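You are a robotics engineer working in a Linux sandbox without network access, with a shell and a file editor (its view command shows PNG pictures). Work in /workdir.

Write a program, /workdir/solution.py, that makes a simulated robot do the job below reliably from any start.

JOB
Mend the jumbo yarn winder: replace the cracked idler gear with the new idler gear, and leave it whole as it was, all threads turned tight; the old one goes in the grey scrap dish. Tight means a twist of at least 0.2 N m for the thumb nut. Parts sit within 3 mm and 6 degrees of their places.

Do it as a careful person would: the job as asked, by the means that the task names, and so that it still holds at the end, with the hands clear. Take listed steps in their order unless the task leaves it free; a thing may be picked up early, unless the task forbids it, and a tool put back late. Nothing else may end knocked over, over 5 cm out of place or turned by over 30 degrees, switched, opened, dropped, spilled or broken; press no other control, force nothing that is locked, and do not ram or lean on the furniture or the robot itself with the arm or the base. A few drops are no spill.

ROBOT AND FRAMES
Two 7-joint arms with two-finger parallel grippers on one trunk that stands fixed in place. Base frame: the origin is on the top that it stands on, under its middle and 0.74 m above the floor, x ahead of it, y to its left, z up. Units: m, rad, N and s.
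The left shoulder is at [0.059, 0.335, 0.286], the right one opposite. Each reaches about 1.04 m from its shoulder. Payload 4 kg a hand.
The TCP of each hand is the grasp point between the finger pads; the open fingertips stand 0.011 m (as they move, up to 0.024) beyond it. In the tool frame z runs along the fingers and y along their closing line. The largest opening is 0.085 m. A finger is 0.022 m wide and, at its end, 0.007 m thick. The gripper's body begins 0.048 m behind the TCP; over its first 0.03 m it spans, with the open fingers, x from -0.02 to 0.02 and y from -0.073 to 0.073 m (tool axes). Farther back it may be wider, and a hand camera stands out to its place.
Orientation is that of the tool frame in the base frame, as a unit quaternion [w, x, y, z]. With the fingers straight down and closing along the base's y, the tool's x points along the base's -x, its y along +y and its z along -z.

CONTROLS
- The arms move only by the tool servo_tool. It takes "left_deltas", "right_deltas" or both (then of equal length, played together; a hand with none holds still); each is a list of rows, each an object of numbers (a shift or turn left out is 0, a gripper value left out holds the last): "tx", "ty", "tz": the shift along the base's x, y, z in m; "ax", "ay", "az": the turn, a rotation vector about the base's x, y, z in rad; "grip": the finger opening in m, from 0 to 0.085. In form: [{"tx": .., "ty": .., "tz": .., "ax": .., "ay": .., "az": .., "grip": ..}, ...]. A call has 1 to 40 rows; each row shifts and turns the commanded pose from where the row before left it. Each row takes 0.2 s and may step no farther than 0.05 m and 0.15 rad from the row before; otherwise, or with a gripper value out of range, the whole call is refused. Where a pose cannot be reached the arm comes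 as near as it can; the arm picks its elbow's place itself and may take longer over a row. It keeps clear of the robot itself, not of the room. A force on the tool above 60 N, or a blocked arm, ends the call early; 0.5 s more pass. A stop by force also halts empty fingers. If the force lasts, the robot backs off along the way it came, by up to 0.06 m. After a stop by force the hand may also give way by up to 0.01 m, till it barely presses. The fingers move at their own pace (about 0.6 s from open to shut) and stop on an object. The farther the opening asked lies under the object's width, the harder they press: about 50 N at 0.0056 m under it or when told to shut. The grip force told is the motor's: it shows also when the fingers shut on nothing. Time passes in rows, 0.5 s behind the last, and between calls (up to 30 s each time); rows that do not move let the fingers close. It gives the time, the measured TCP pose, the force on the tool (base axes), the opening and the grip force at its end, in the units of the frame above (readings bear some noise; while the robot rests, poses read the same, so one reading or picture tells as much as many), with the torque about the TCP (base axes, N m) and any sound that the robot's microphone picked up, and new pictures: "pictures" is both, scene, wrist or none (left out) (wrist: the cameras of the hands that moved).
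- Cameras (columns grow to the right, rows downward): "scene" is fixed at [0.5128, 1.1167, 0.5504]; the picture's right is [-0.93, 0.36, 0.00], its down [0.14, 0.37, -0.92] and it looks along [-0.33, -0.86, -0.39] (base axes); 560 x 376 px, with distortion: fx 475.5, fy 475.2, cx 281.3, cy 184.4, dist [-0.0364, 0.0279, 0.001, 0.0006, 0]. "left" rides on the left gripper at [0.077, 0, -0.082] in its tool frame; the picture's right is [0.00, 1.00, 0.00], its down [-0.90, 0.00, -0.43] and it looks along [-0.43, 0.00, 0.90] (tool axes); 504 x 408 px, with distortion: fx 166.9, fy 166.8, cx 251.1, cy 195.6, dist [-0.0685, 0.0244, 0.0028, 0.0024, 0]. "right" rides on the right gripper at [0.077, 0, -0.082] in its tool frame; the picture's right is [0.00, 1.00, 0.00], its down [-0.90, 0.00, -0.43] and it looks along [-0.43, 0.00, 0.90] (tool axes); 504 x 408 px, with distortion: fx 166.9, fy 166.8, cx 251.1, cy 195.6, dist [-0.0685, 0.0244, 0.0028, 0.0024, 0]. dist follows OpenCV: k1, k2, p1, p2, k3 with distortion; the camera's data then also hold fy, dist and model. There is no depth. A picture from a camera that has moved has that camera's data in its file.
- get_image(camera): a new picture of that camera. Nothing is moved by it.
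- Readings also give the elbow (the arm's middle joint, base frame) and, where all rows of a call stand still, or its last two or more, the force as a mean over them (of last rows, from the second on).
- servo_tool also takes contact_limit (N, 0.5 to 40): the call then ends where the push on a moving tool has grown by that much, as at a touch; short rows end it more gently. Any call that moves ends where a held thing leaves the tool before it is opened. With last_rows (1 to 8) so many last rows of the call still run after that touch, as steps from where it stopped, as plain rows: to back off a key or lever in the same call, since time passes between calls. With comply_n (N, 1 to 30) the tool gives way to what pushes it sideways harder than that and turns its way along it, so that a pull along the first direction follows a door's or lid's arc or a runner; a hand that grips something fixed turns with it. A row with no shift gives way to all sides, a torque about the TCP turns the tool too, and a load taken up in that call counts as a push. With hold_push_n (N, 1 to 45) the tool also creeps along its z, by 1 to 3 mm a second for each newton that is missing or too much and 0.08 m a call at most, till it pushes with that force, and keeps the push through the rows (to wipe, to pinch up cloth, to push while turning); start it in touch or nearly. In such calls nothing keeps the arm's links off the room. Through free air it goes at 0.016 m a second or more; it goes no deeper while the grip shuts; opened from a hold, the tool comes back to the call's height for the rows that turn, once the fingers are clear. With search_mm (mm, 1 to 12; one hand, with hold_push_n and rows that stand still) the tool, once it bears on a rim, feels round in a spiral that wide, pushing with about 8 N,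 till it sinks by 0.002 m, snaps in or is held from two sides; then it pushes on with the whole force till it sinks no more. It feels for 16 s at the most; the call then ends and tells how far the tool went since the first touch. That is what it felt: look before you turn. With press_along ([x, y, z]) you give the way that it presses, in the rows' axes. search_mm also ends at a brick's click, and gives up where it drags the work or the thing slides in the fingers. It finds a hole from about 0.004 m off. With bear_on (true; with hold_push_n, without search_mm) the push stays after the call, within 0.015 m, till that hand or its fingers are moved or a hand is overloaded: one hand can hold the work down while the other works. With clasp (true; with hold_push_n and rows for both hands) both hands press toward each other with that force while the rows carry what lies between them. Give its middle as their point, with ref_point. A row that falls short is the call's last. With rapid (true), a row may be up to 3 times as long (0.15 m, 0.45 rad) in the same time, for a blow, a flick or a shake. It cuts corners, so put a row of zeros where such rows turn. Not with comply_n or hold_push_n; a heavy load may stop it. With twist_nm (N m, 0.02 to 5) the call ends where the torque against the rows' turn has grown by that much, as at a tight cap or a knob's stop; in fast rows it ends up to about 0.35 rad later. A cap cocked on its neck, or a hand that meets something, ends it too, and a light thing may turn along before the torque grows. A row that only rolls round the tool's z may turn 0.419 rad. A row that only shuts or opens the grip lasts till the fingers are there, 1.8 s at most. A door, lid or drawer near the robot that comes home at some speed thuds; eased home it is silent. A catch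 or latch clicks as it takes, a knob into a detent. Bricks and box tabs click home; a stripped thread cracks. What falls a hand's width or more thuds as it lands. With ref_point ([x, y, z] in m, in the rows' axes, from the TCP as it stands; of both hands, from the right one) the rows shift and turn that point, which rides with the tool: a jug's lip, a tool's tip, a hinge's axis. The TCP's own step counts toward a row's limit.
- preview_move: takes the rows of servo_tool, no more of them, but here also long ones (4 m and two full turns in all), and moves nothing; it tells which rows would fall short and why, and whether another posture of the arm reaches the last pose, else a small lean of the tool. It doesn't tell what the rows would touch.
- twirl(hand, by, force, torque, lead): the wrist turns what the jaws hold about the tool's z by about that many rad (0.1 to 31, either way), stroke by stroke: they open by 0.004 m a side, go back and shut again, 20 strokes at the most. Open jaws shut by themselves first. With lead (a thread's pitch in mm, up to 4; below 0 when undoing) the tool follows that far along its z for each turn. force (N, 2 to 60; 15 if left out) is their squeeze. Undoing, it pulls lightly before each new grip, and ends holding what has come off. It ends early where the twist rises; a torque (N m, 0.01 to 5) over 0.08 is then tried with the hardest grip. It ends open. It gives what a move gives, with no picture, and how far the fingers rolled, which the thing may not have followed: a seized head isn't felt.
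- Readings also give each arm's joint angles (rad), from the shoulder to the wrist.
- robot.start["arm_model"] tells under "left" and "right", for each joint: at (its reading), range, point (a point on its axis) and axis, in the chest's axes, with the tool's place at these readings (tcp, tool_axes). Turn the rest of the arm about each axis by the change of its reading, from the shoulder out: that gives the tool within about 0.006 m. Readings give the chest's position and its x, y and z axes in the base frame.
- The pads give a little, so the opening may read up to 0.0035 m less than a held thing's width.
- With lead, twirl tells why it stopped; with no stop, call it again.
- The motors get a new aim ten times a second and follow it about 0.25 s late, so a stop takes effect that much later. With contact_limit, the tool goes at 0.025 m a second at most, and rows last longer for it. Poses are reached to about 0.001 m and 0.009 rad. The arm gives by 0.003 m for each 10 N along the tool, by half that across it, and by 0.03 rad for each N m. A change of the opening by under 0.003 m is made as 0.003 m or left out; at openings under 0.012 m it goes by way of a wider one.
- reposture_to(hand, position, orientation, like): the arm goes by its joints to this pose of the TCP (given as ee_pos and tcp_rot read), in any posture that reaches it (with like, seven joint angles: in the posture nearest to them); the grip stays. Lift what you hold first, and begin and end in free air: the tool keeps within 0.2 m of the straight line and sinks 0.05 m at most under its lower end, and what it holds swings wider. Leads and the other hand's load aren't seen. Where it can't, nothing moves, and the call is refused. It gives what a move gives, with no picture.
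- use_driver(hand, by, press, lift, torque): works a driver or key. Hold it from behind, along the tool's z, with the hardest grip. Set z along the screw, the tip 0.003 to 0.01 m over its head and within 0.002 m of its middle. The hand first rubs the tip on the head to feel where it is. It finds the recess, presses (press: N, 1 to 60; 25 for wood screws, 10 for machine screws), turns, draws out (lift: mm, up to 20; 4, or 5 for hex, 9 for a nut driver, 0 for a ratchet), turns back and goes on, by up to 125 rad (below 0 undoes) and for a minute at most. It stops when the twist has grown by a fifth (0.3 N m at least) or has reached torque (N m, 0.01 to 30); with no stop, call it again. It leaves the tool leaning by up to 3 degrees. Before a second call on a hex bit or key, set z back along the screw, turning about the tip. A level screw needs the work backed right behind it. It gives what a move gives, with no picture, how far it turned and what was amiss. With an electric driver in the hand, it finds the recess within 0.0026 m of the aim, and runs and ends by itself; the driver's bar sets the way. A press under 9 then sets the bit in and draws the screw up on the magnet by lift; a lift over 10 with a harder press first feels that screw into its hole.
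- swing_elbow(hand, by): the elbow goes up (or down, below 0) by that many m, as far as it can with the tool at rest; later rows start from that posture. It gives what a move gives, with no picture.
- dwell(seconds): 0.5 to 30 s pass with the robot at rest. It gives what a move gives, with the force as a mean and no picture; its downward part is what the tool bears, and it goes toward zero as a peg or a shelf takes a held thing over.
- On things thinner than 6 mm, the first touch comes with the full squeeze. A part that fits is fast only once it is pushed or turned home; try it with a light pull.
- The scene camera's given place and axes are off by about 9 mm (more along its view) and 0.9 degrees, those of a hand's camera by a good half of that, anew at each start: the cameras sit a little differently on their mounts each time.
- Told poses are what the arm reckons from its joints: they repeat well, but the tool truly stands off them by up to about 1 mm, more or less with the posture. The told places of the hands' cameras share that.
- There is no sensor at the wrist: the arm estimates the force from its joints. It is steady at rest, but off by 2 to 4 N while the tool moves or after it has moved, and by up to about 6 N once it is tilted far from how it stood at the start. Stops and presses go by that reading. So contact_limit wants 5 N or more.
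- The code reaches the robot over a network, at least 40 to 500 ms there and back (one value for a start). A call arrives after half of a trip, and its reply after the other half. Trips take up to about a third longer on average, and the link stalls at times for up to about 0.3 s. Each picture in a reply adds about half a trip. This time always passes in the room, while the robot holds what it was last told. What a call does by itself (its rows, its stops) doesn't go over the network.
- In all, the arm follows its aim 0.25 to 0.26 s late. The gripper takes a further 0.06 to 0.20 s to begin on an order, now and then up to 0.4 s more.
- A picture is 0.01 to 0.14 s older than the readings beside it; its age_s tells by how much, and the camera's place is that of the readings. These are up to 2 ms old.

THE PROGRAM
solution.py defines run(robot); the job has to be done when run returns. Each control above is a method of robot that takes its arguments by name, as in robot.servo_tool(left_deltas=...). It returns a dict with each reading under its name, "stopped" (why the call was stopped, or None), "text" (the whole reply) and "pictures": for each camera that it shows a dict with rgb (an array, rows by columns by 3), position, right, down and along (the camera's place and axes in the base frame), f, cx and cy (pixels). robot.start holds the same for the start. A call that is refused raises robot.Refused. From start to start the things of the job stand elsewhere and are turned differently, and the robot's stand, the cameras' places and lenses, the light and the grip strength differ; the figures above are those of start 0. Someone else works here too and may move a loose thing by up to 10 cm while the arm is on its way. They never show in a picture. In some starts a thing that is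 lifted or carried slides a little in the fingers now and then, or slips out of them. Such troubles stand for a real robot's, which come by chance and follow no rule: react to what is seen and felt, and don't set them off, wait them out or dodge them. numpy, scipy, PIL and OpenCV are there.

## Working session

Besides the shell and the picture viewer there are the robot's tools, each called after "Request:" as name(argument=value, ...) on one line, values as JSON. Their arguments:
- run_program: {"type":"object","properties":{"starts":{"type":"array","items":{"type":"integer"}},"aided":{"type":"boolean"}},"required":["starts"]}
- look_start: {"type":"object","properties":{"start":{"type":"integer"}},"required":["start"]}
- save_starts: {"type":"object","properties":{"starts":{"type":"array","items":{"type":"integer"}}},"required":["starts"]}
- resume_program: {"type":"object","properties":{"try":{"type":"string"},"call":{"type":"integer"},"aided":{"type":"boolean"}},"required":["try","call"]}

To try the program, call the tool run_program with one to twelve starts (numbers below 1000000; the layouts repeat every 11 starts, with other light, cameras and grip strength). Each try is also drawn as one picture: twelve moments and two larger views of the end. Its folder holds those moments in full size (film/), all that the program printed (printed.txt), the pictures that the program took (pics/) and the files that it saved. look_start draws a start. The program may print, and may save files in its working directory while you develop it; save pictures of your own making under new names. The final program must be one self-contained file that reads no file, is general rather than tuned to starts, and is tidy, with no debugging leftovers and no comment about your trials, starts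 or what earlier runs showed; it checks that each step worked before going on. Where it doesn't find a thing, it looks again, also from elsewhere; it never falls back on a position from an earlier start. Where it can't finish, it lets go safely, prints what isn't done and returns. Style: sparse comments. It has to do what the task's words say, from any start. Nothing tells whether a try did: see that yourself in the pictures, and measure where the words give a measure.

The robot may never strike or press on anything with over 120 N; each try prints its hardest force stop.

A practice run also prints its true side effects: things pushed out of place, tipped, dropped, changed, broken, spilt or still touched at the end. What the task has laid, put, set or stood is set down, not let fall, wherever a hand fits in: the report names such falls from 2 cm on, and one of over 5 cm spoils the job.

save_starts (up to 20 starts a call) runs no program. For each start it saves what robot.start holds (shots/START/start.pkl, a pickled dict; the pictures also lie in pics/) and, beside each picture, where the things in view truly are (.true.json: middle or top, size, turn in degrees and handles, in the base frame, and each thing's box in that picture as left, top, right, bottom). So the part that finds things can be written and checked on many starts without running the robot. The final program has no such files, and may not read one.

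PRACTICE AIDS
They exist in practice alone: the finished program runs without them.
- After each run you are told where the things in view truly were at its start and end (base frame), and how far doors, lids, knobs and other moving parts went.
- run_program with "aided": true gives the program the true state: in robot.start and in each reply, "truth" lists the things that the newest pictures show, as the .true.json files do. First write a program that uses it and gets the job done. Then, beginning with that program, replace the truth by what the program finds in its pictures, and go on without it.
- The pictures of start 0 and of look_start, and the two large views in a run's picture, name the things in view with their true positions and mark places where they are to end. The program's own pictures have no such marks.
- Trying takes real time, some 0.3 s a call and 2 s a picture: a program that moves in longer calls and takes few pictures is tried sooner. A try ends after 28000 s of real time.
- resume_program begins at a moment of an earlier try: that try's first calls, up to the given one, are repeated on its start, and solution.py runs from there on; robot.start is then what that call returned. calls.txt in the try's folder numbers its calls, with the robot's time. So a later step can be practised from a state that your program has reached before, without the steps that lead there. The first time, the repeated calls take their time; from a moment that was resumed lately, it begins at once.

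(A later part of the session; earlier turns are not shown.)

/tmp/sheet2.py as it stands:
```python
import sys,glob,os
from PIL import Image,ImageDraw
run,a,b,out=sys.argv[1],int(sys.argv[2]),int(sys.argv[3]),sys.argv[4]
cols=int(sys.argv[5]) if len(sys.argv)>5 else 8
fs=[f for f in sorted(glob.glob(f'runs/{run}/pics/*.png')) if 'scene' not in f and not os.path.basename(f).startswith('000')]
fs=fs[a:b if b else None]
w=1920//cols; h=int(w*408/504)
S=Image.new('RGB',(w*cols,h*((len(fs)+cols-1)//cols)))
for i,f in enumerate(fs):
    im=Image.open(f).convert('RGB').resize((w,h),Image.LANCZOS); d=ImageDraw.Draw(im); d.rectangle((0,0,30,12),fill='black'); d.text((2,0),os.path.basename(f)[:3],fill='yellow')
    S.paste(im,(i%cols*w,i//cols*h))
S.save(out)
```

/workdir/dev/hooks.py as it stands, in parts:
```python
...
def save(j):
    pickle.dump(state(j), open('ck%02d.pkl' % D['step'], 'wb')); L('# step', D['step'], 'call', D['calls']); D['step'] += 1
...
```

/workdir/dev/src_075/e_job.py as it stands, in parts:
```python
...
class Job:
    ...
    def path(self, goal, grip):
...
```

View /tmp/a.png

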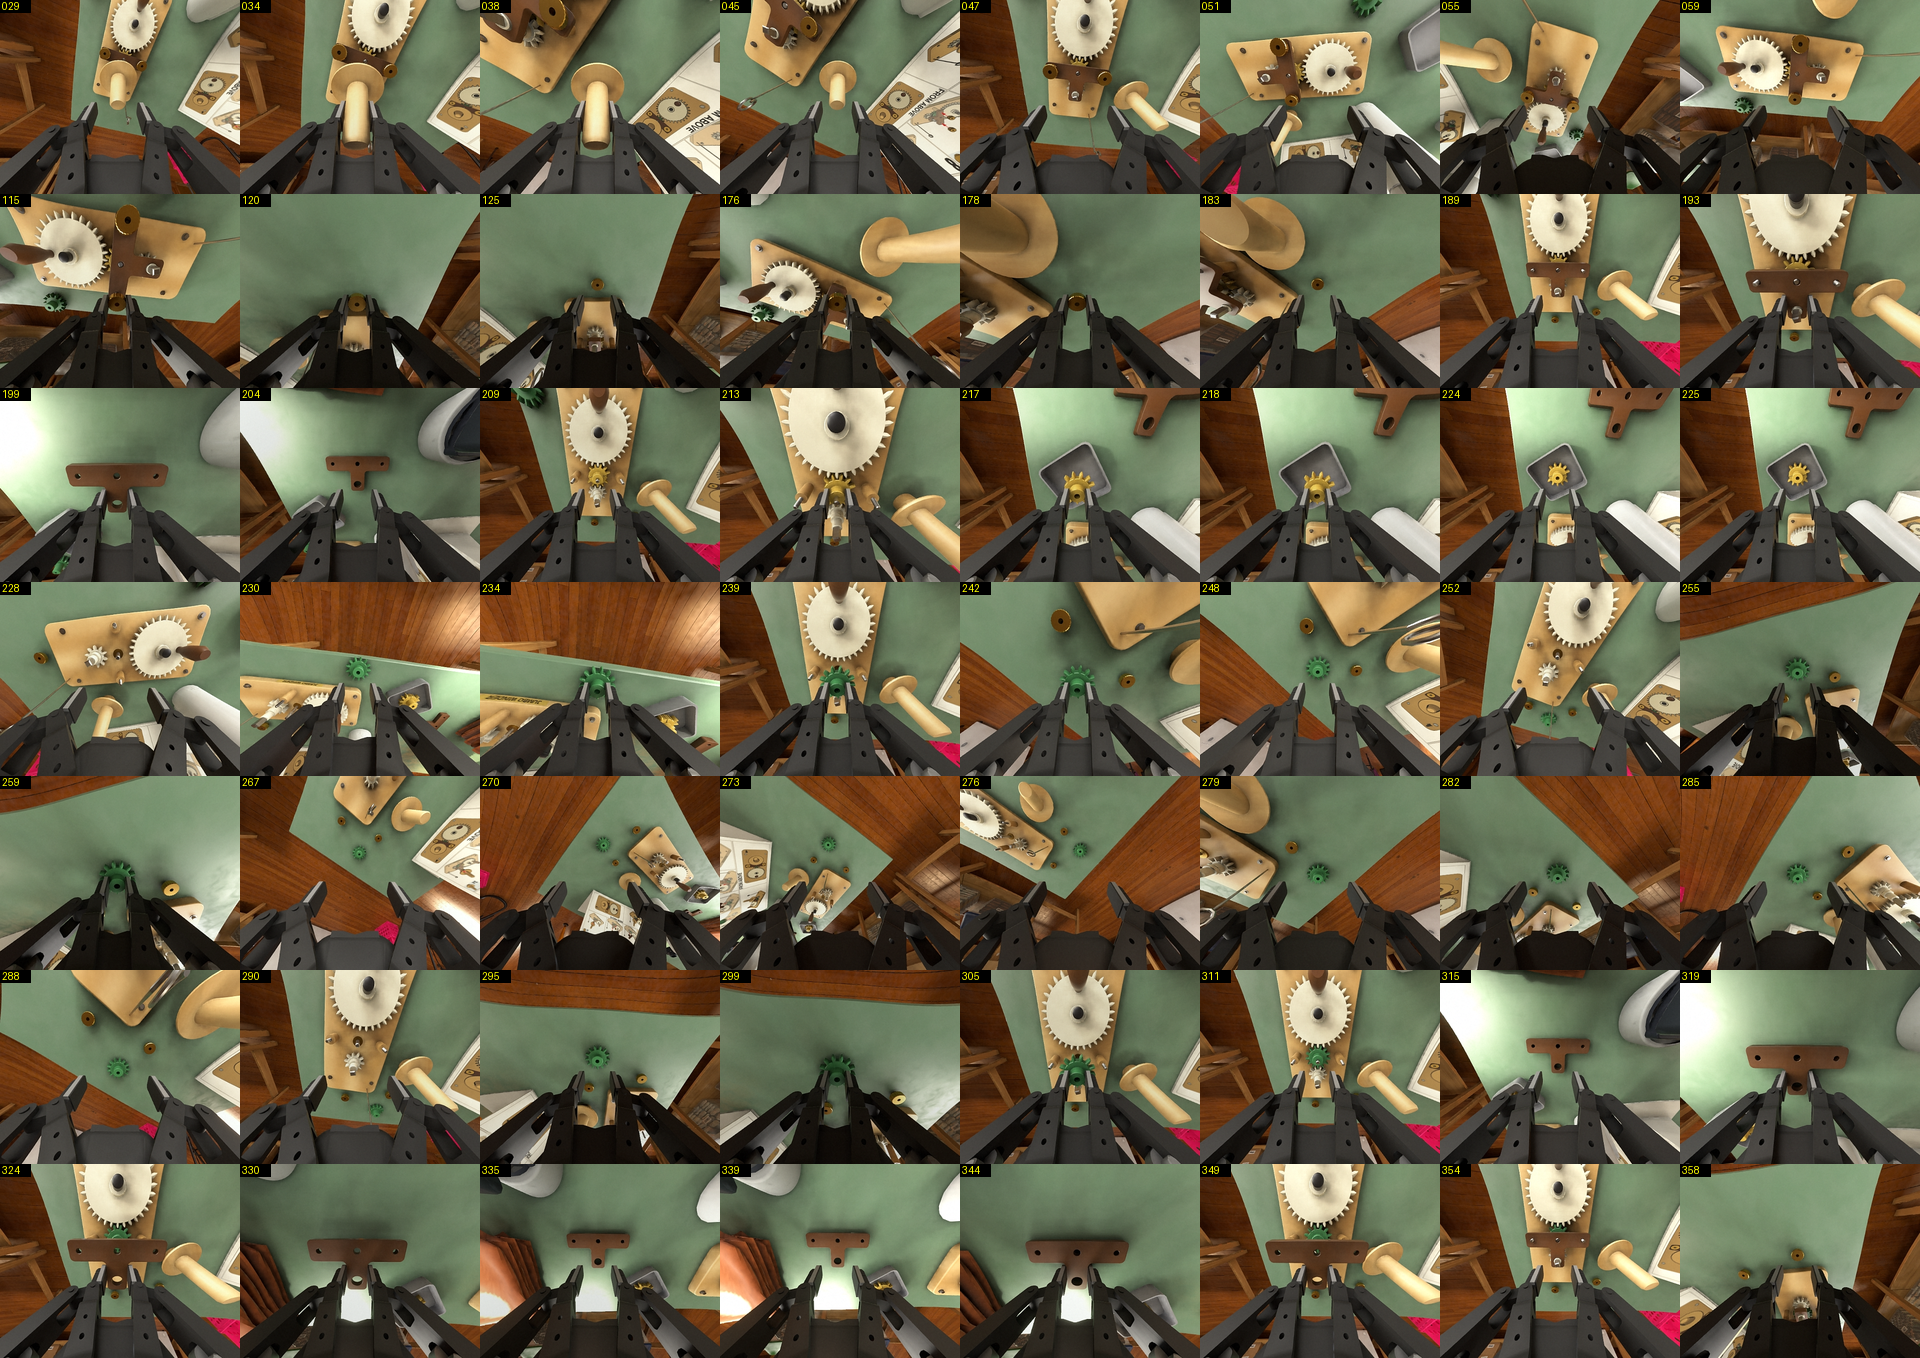

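View /tmp/b.png

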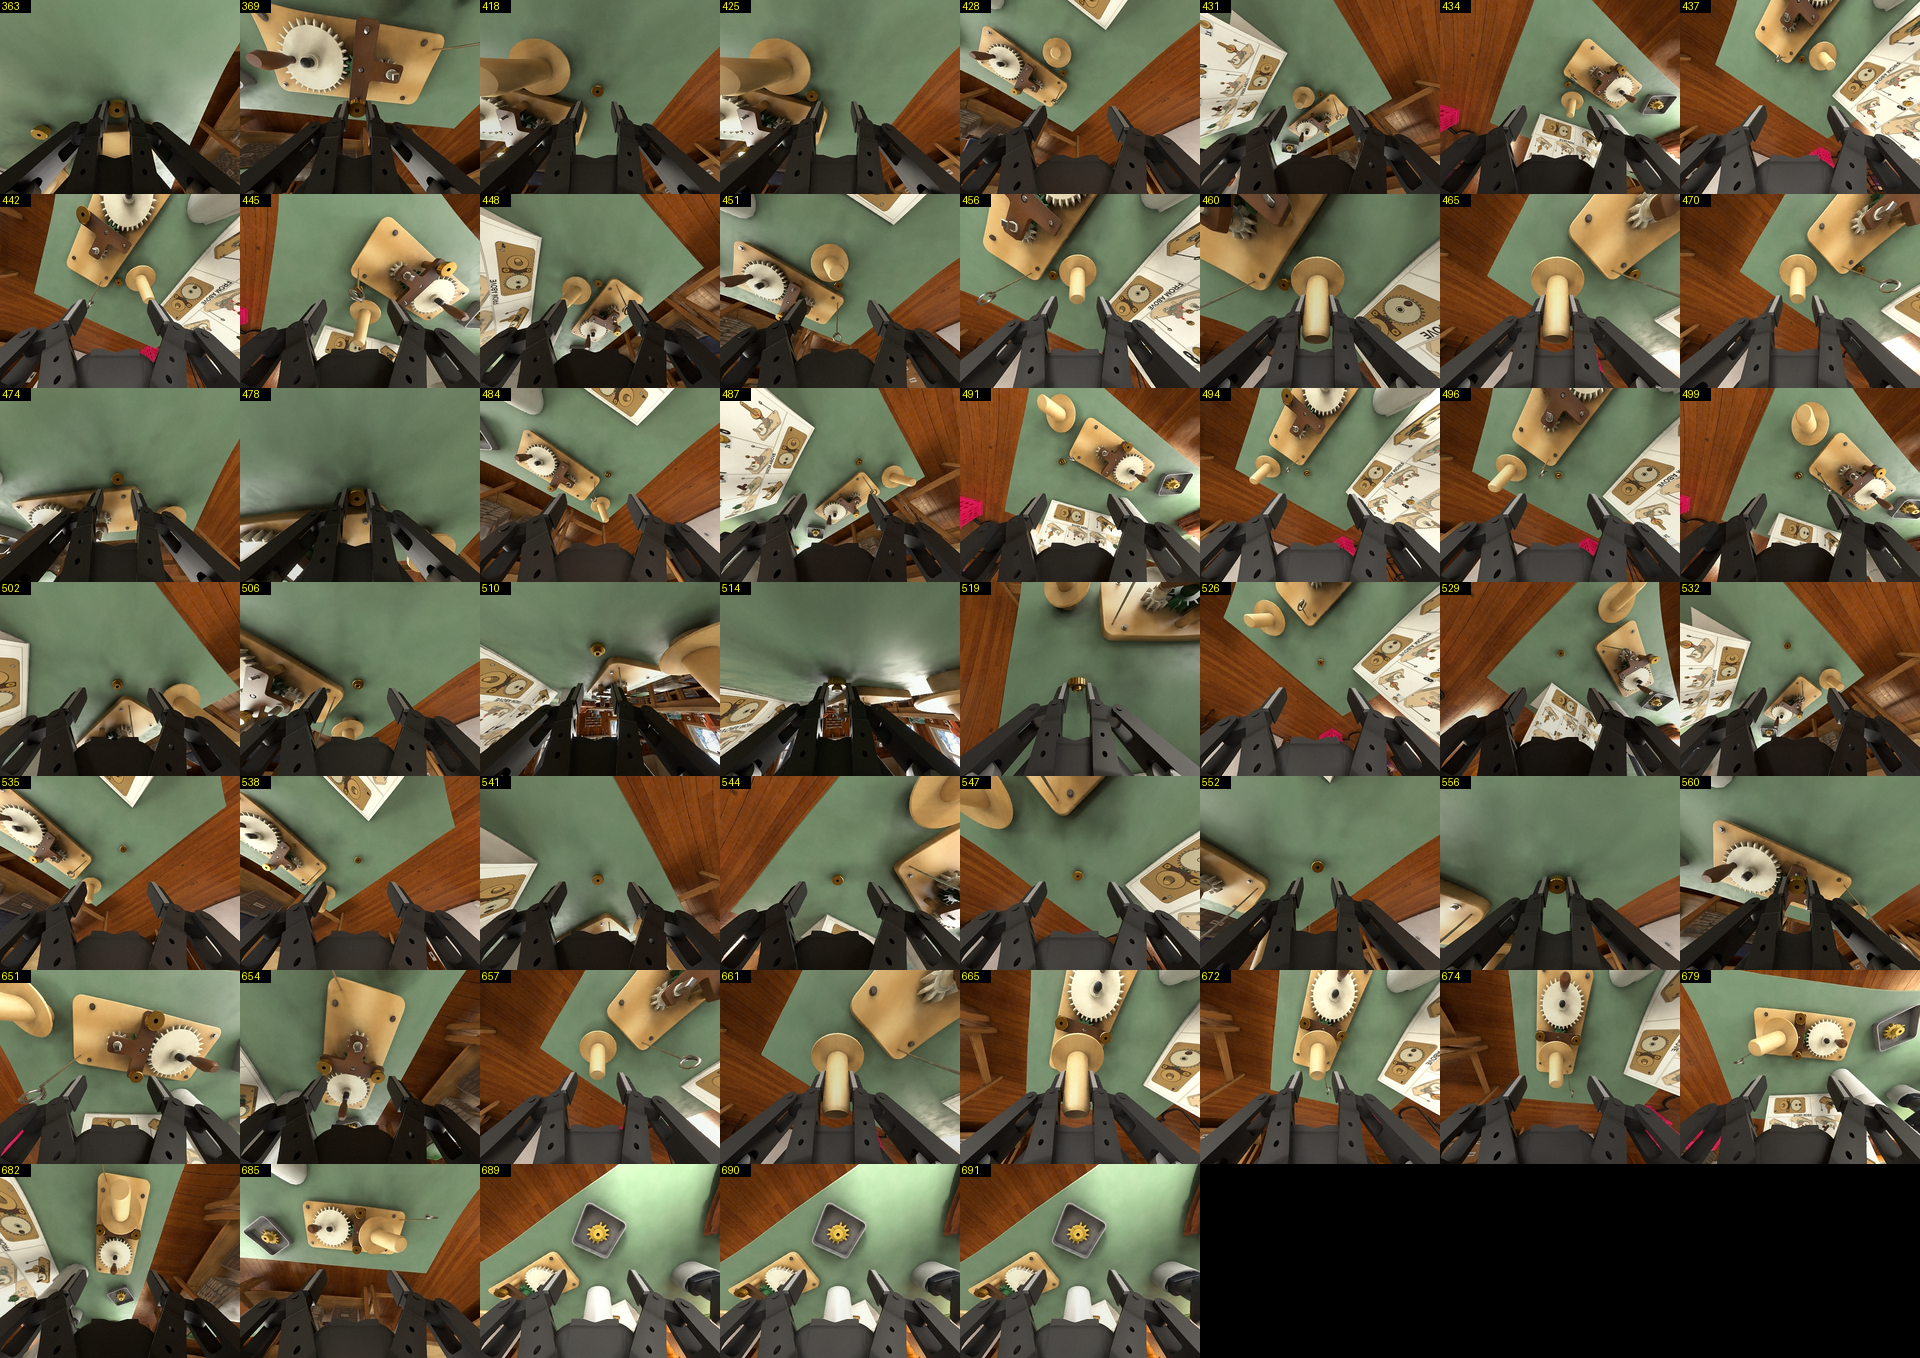

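View /tmp/c.png

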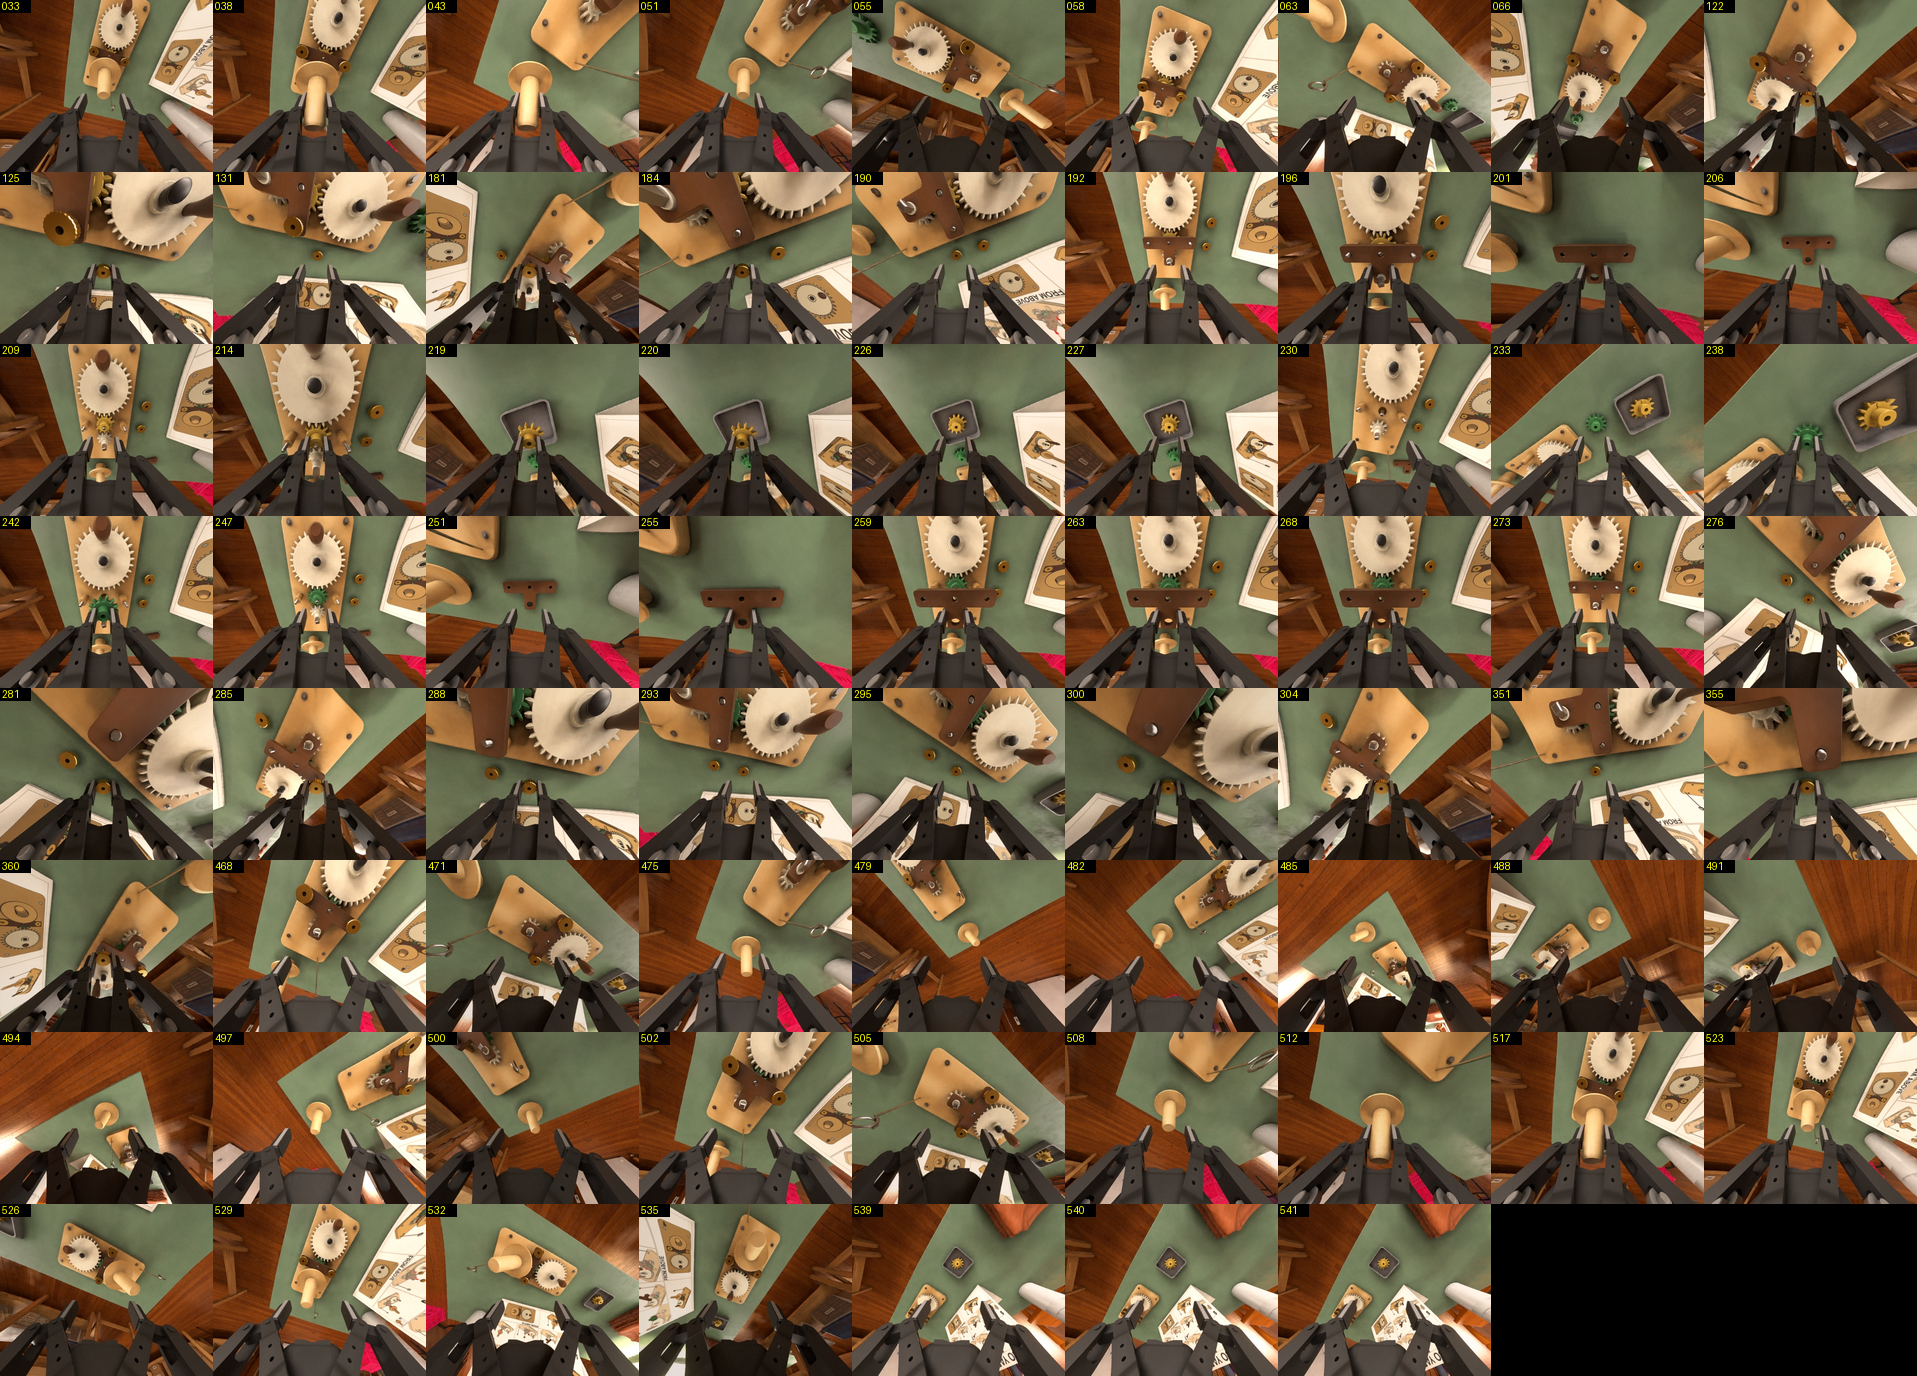

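```bash
cd /workdir && dev/py /tmp/sheet2.py 075_start4001 6 0 /tmp/d.png 9; dev/py /tmp/sheet2.py 075_start4002 6 0 /tmp/e.png 9; dev/py /tmp/sheet2.py 075_start4006 6 0 /tmp/f.png 9; dev/py /tmp/sheet2.py 075_start4004 6 0 /tmp/h.png 9
cat > /tmp/ends.py <<'E'
import glob,os
from PIL import Image,ImageDraw
S=Image.new('RGB',(504*4,300*6))
k=0
for r in sorted(glob.glob('runs/075_*')):
    fs=[f for f in sorted(glob.glob(f'{r}/pics/*.png')) if 'scene' not in f]
    for f in (fs[-5],fs[-4]):
        im=Image.open(f).convert('RGB').crop((0,0,504,300)); d=ImageDraw.Draw(im); d.rectangle((0,0,70,12),fill='black'); d.text((2,0),r[-4:]+' '+os.path.basename(f)[:3],fill='yellow')
        S.paste(im,(k%4*504,k//4*300)); k+=1
S.save('/tmp/g.png')
E
dev/py /tmp/ends.py
```

```text
(no output)
```

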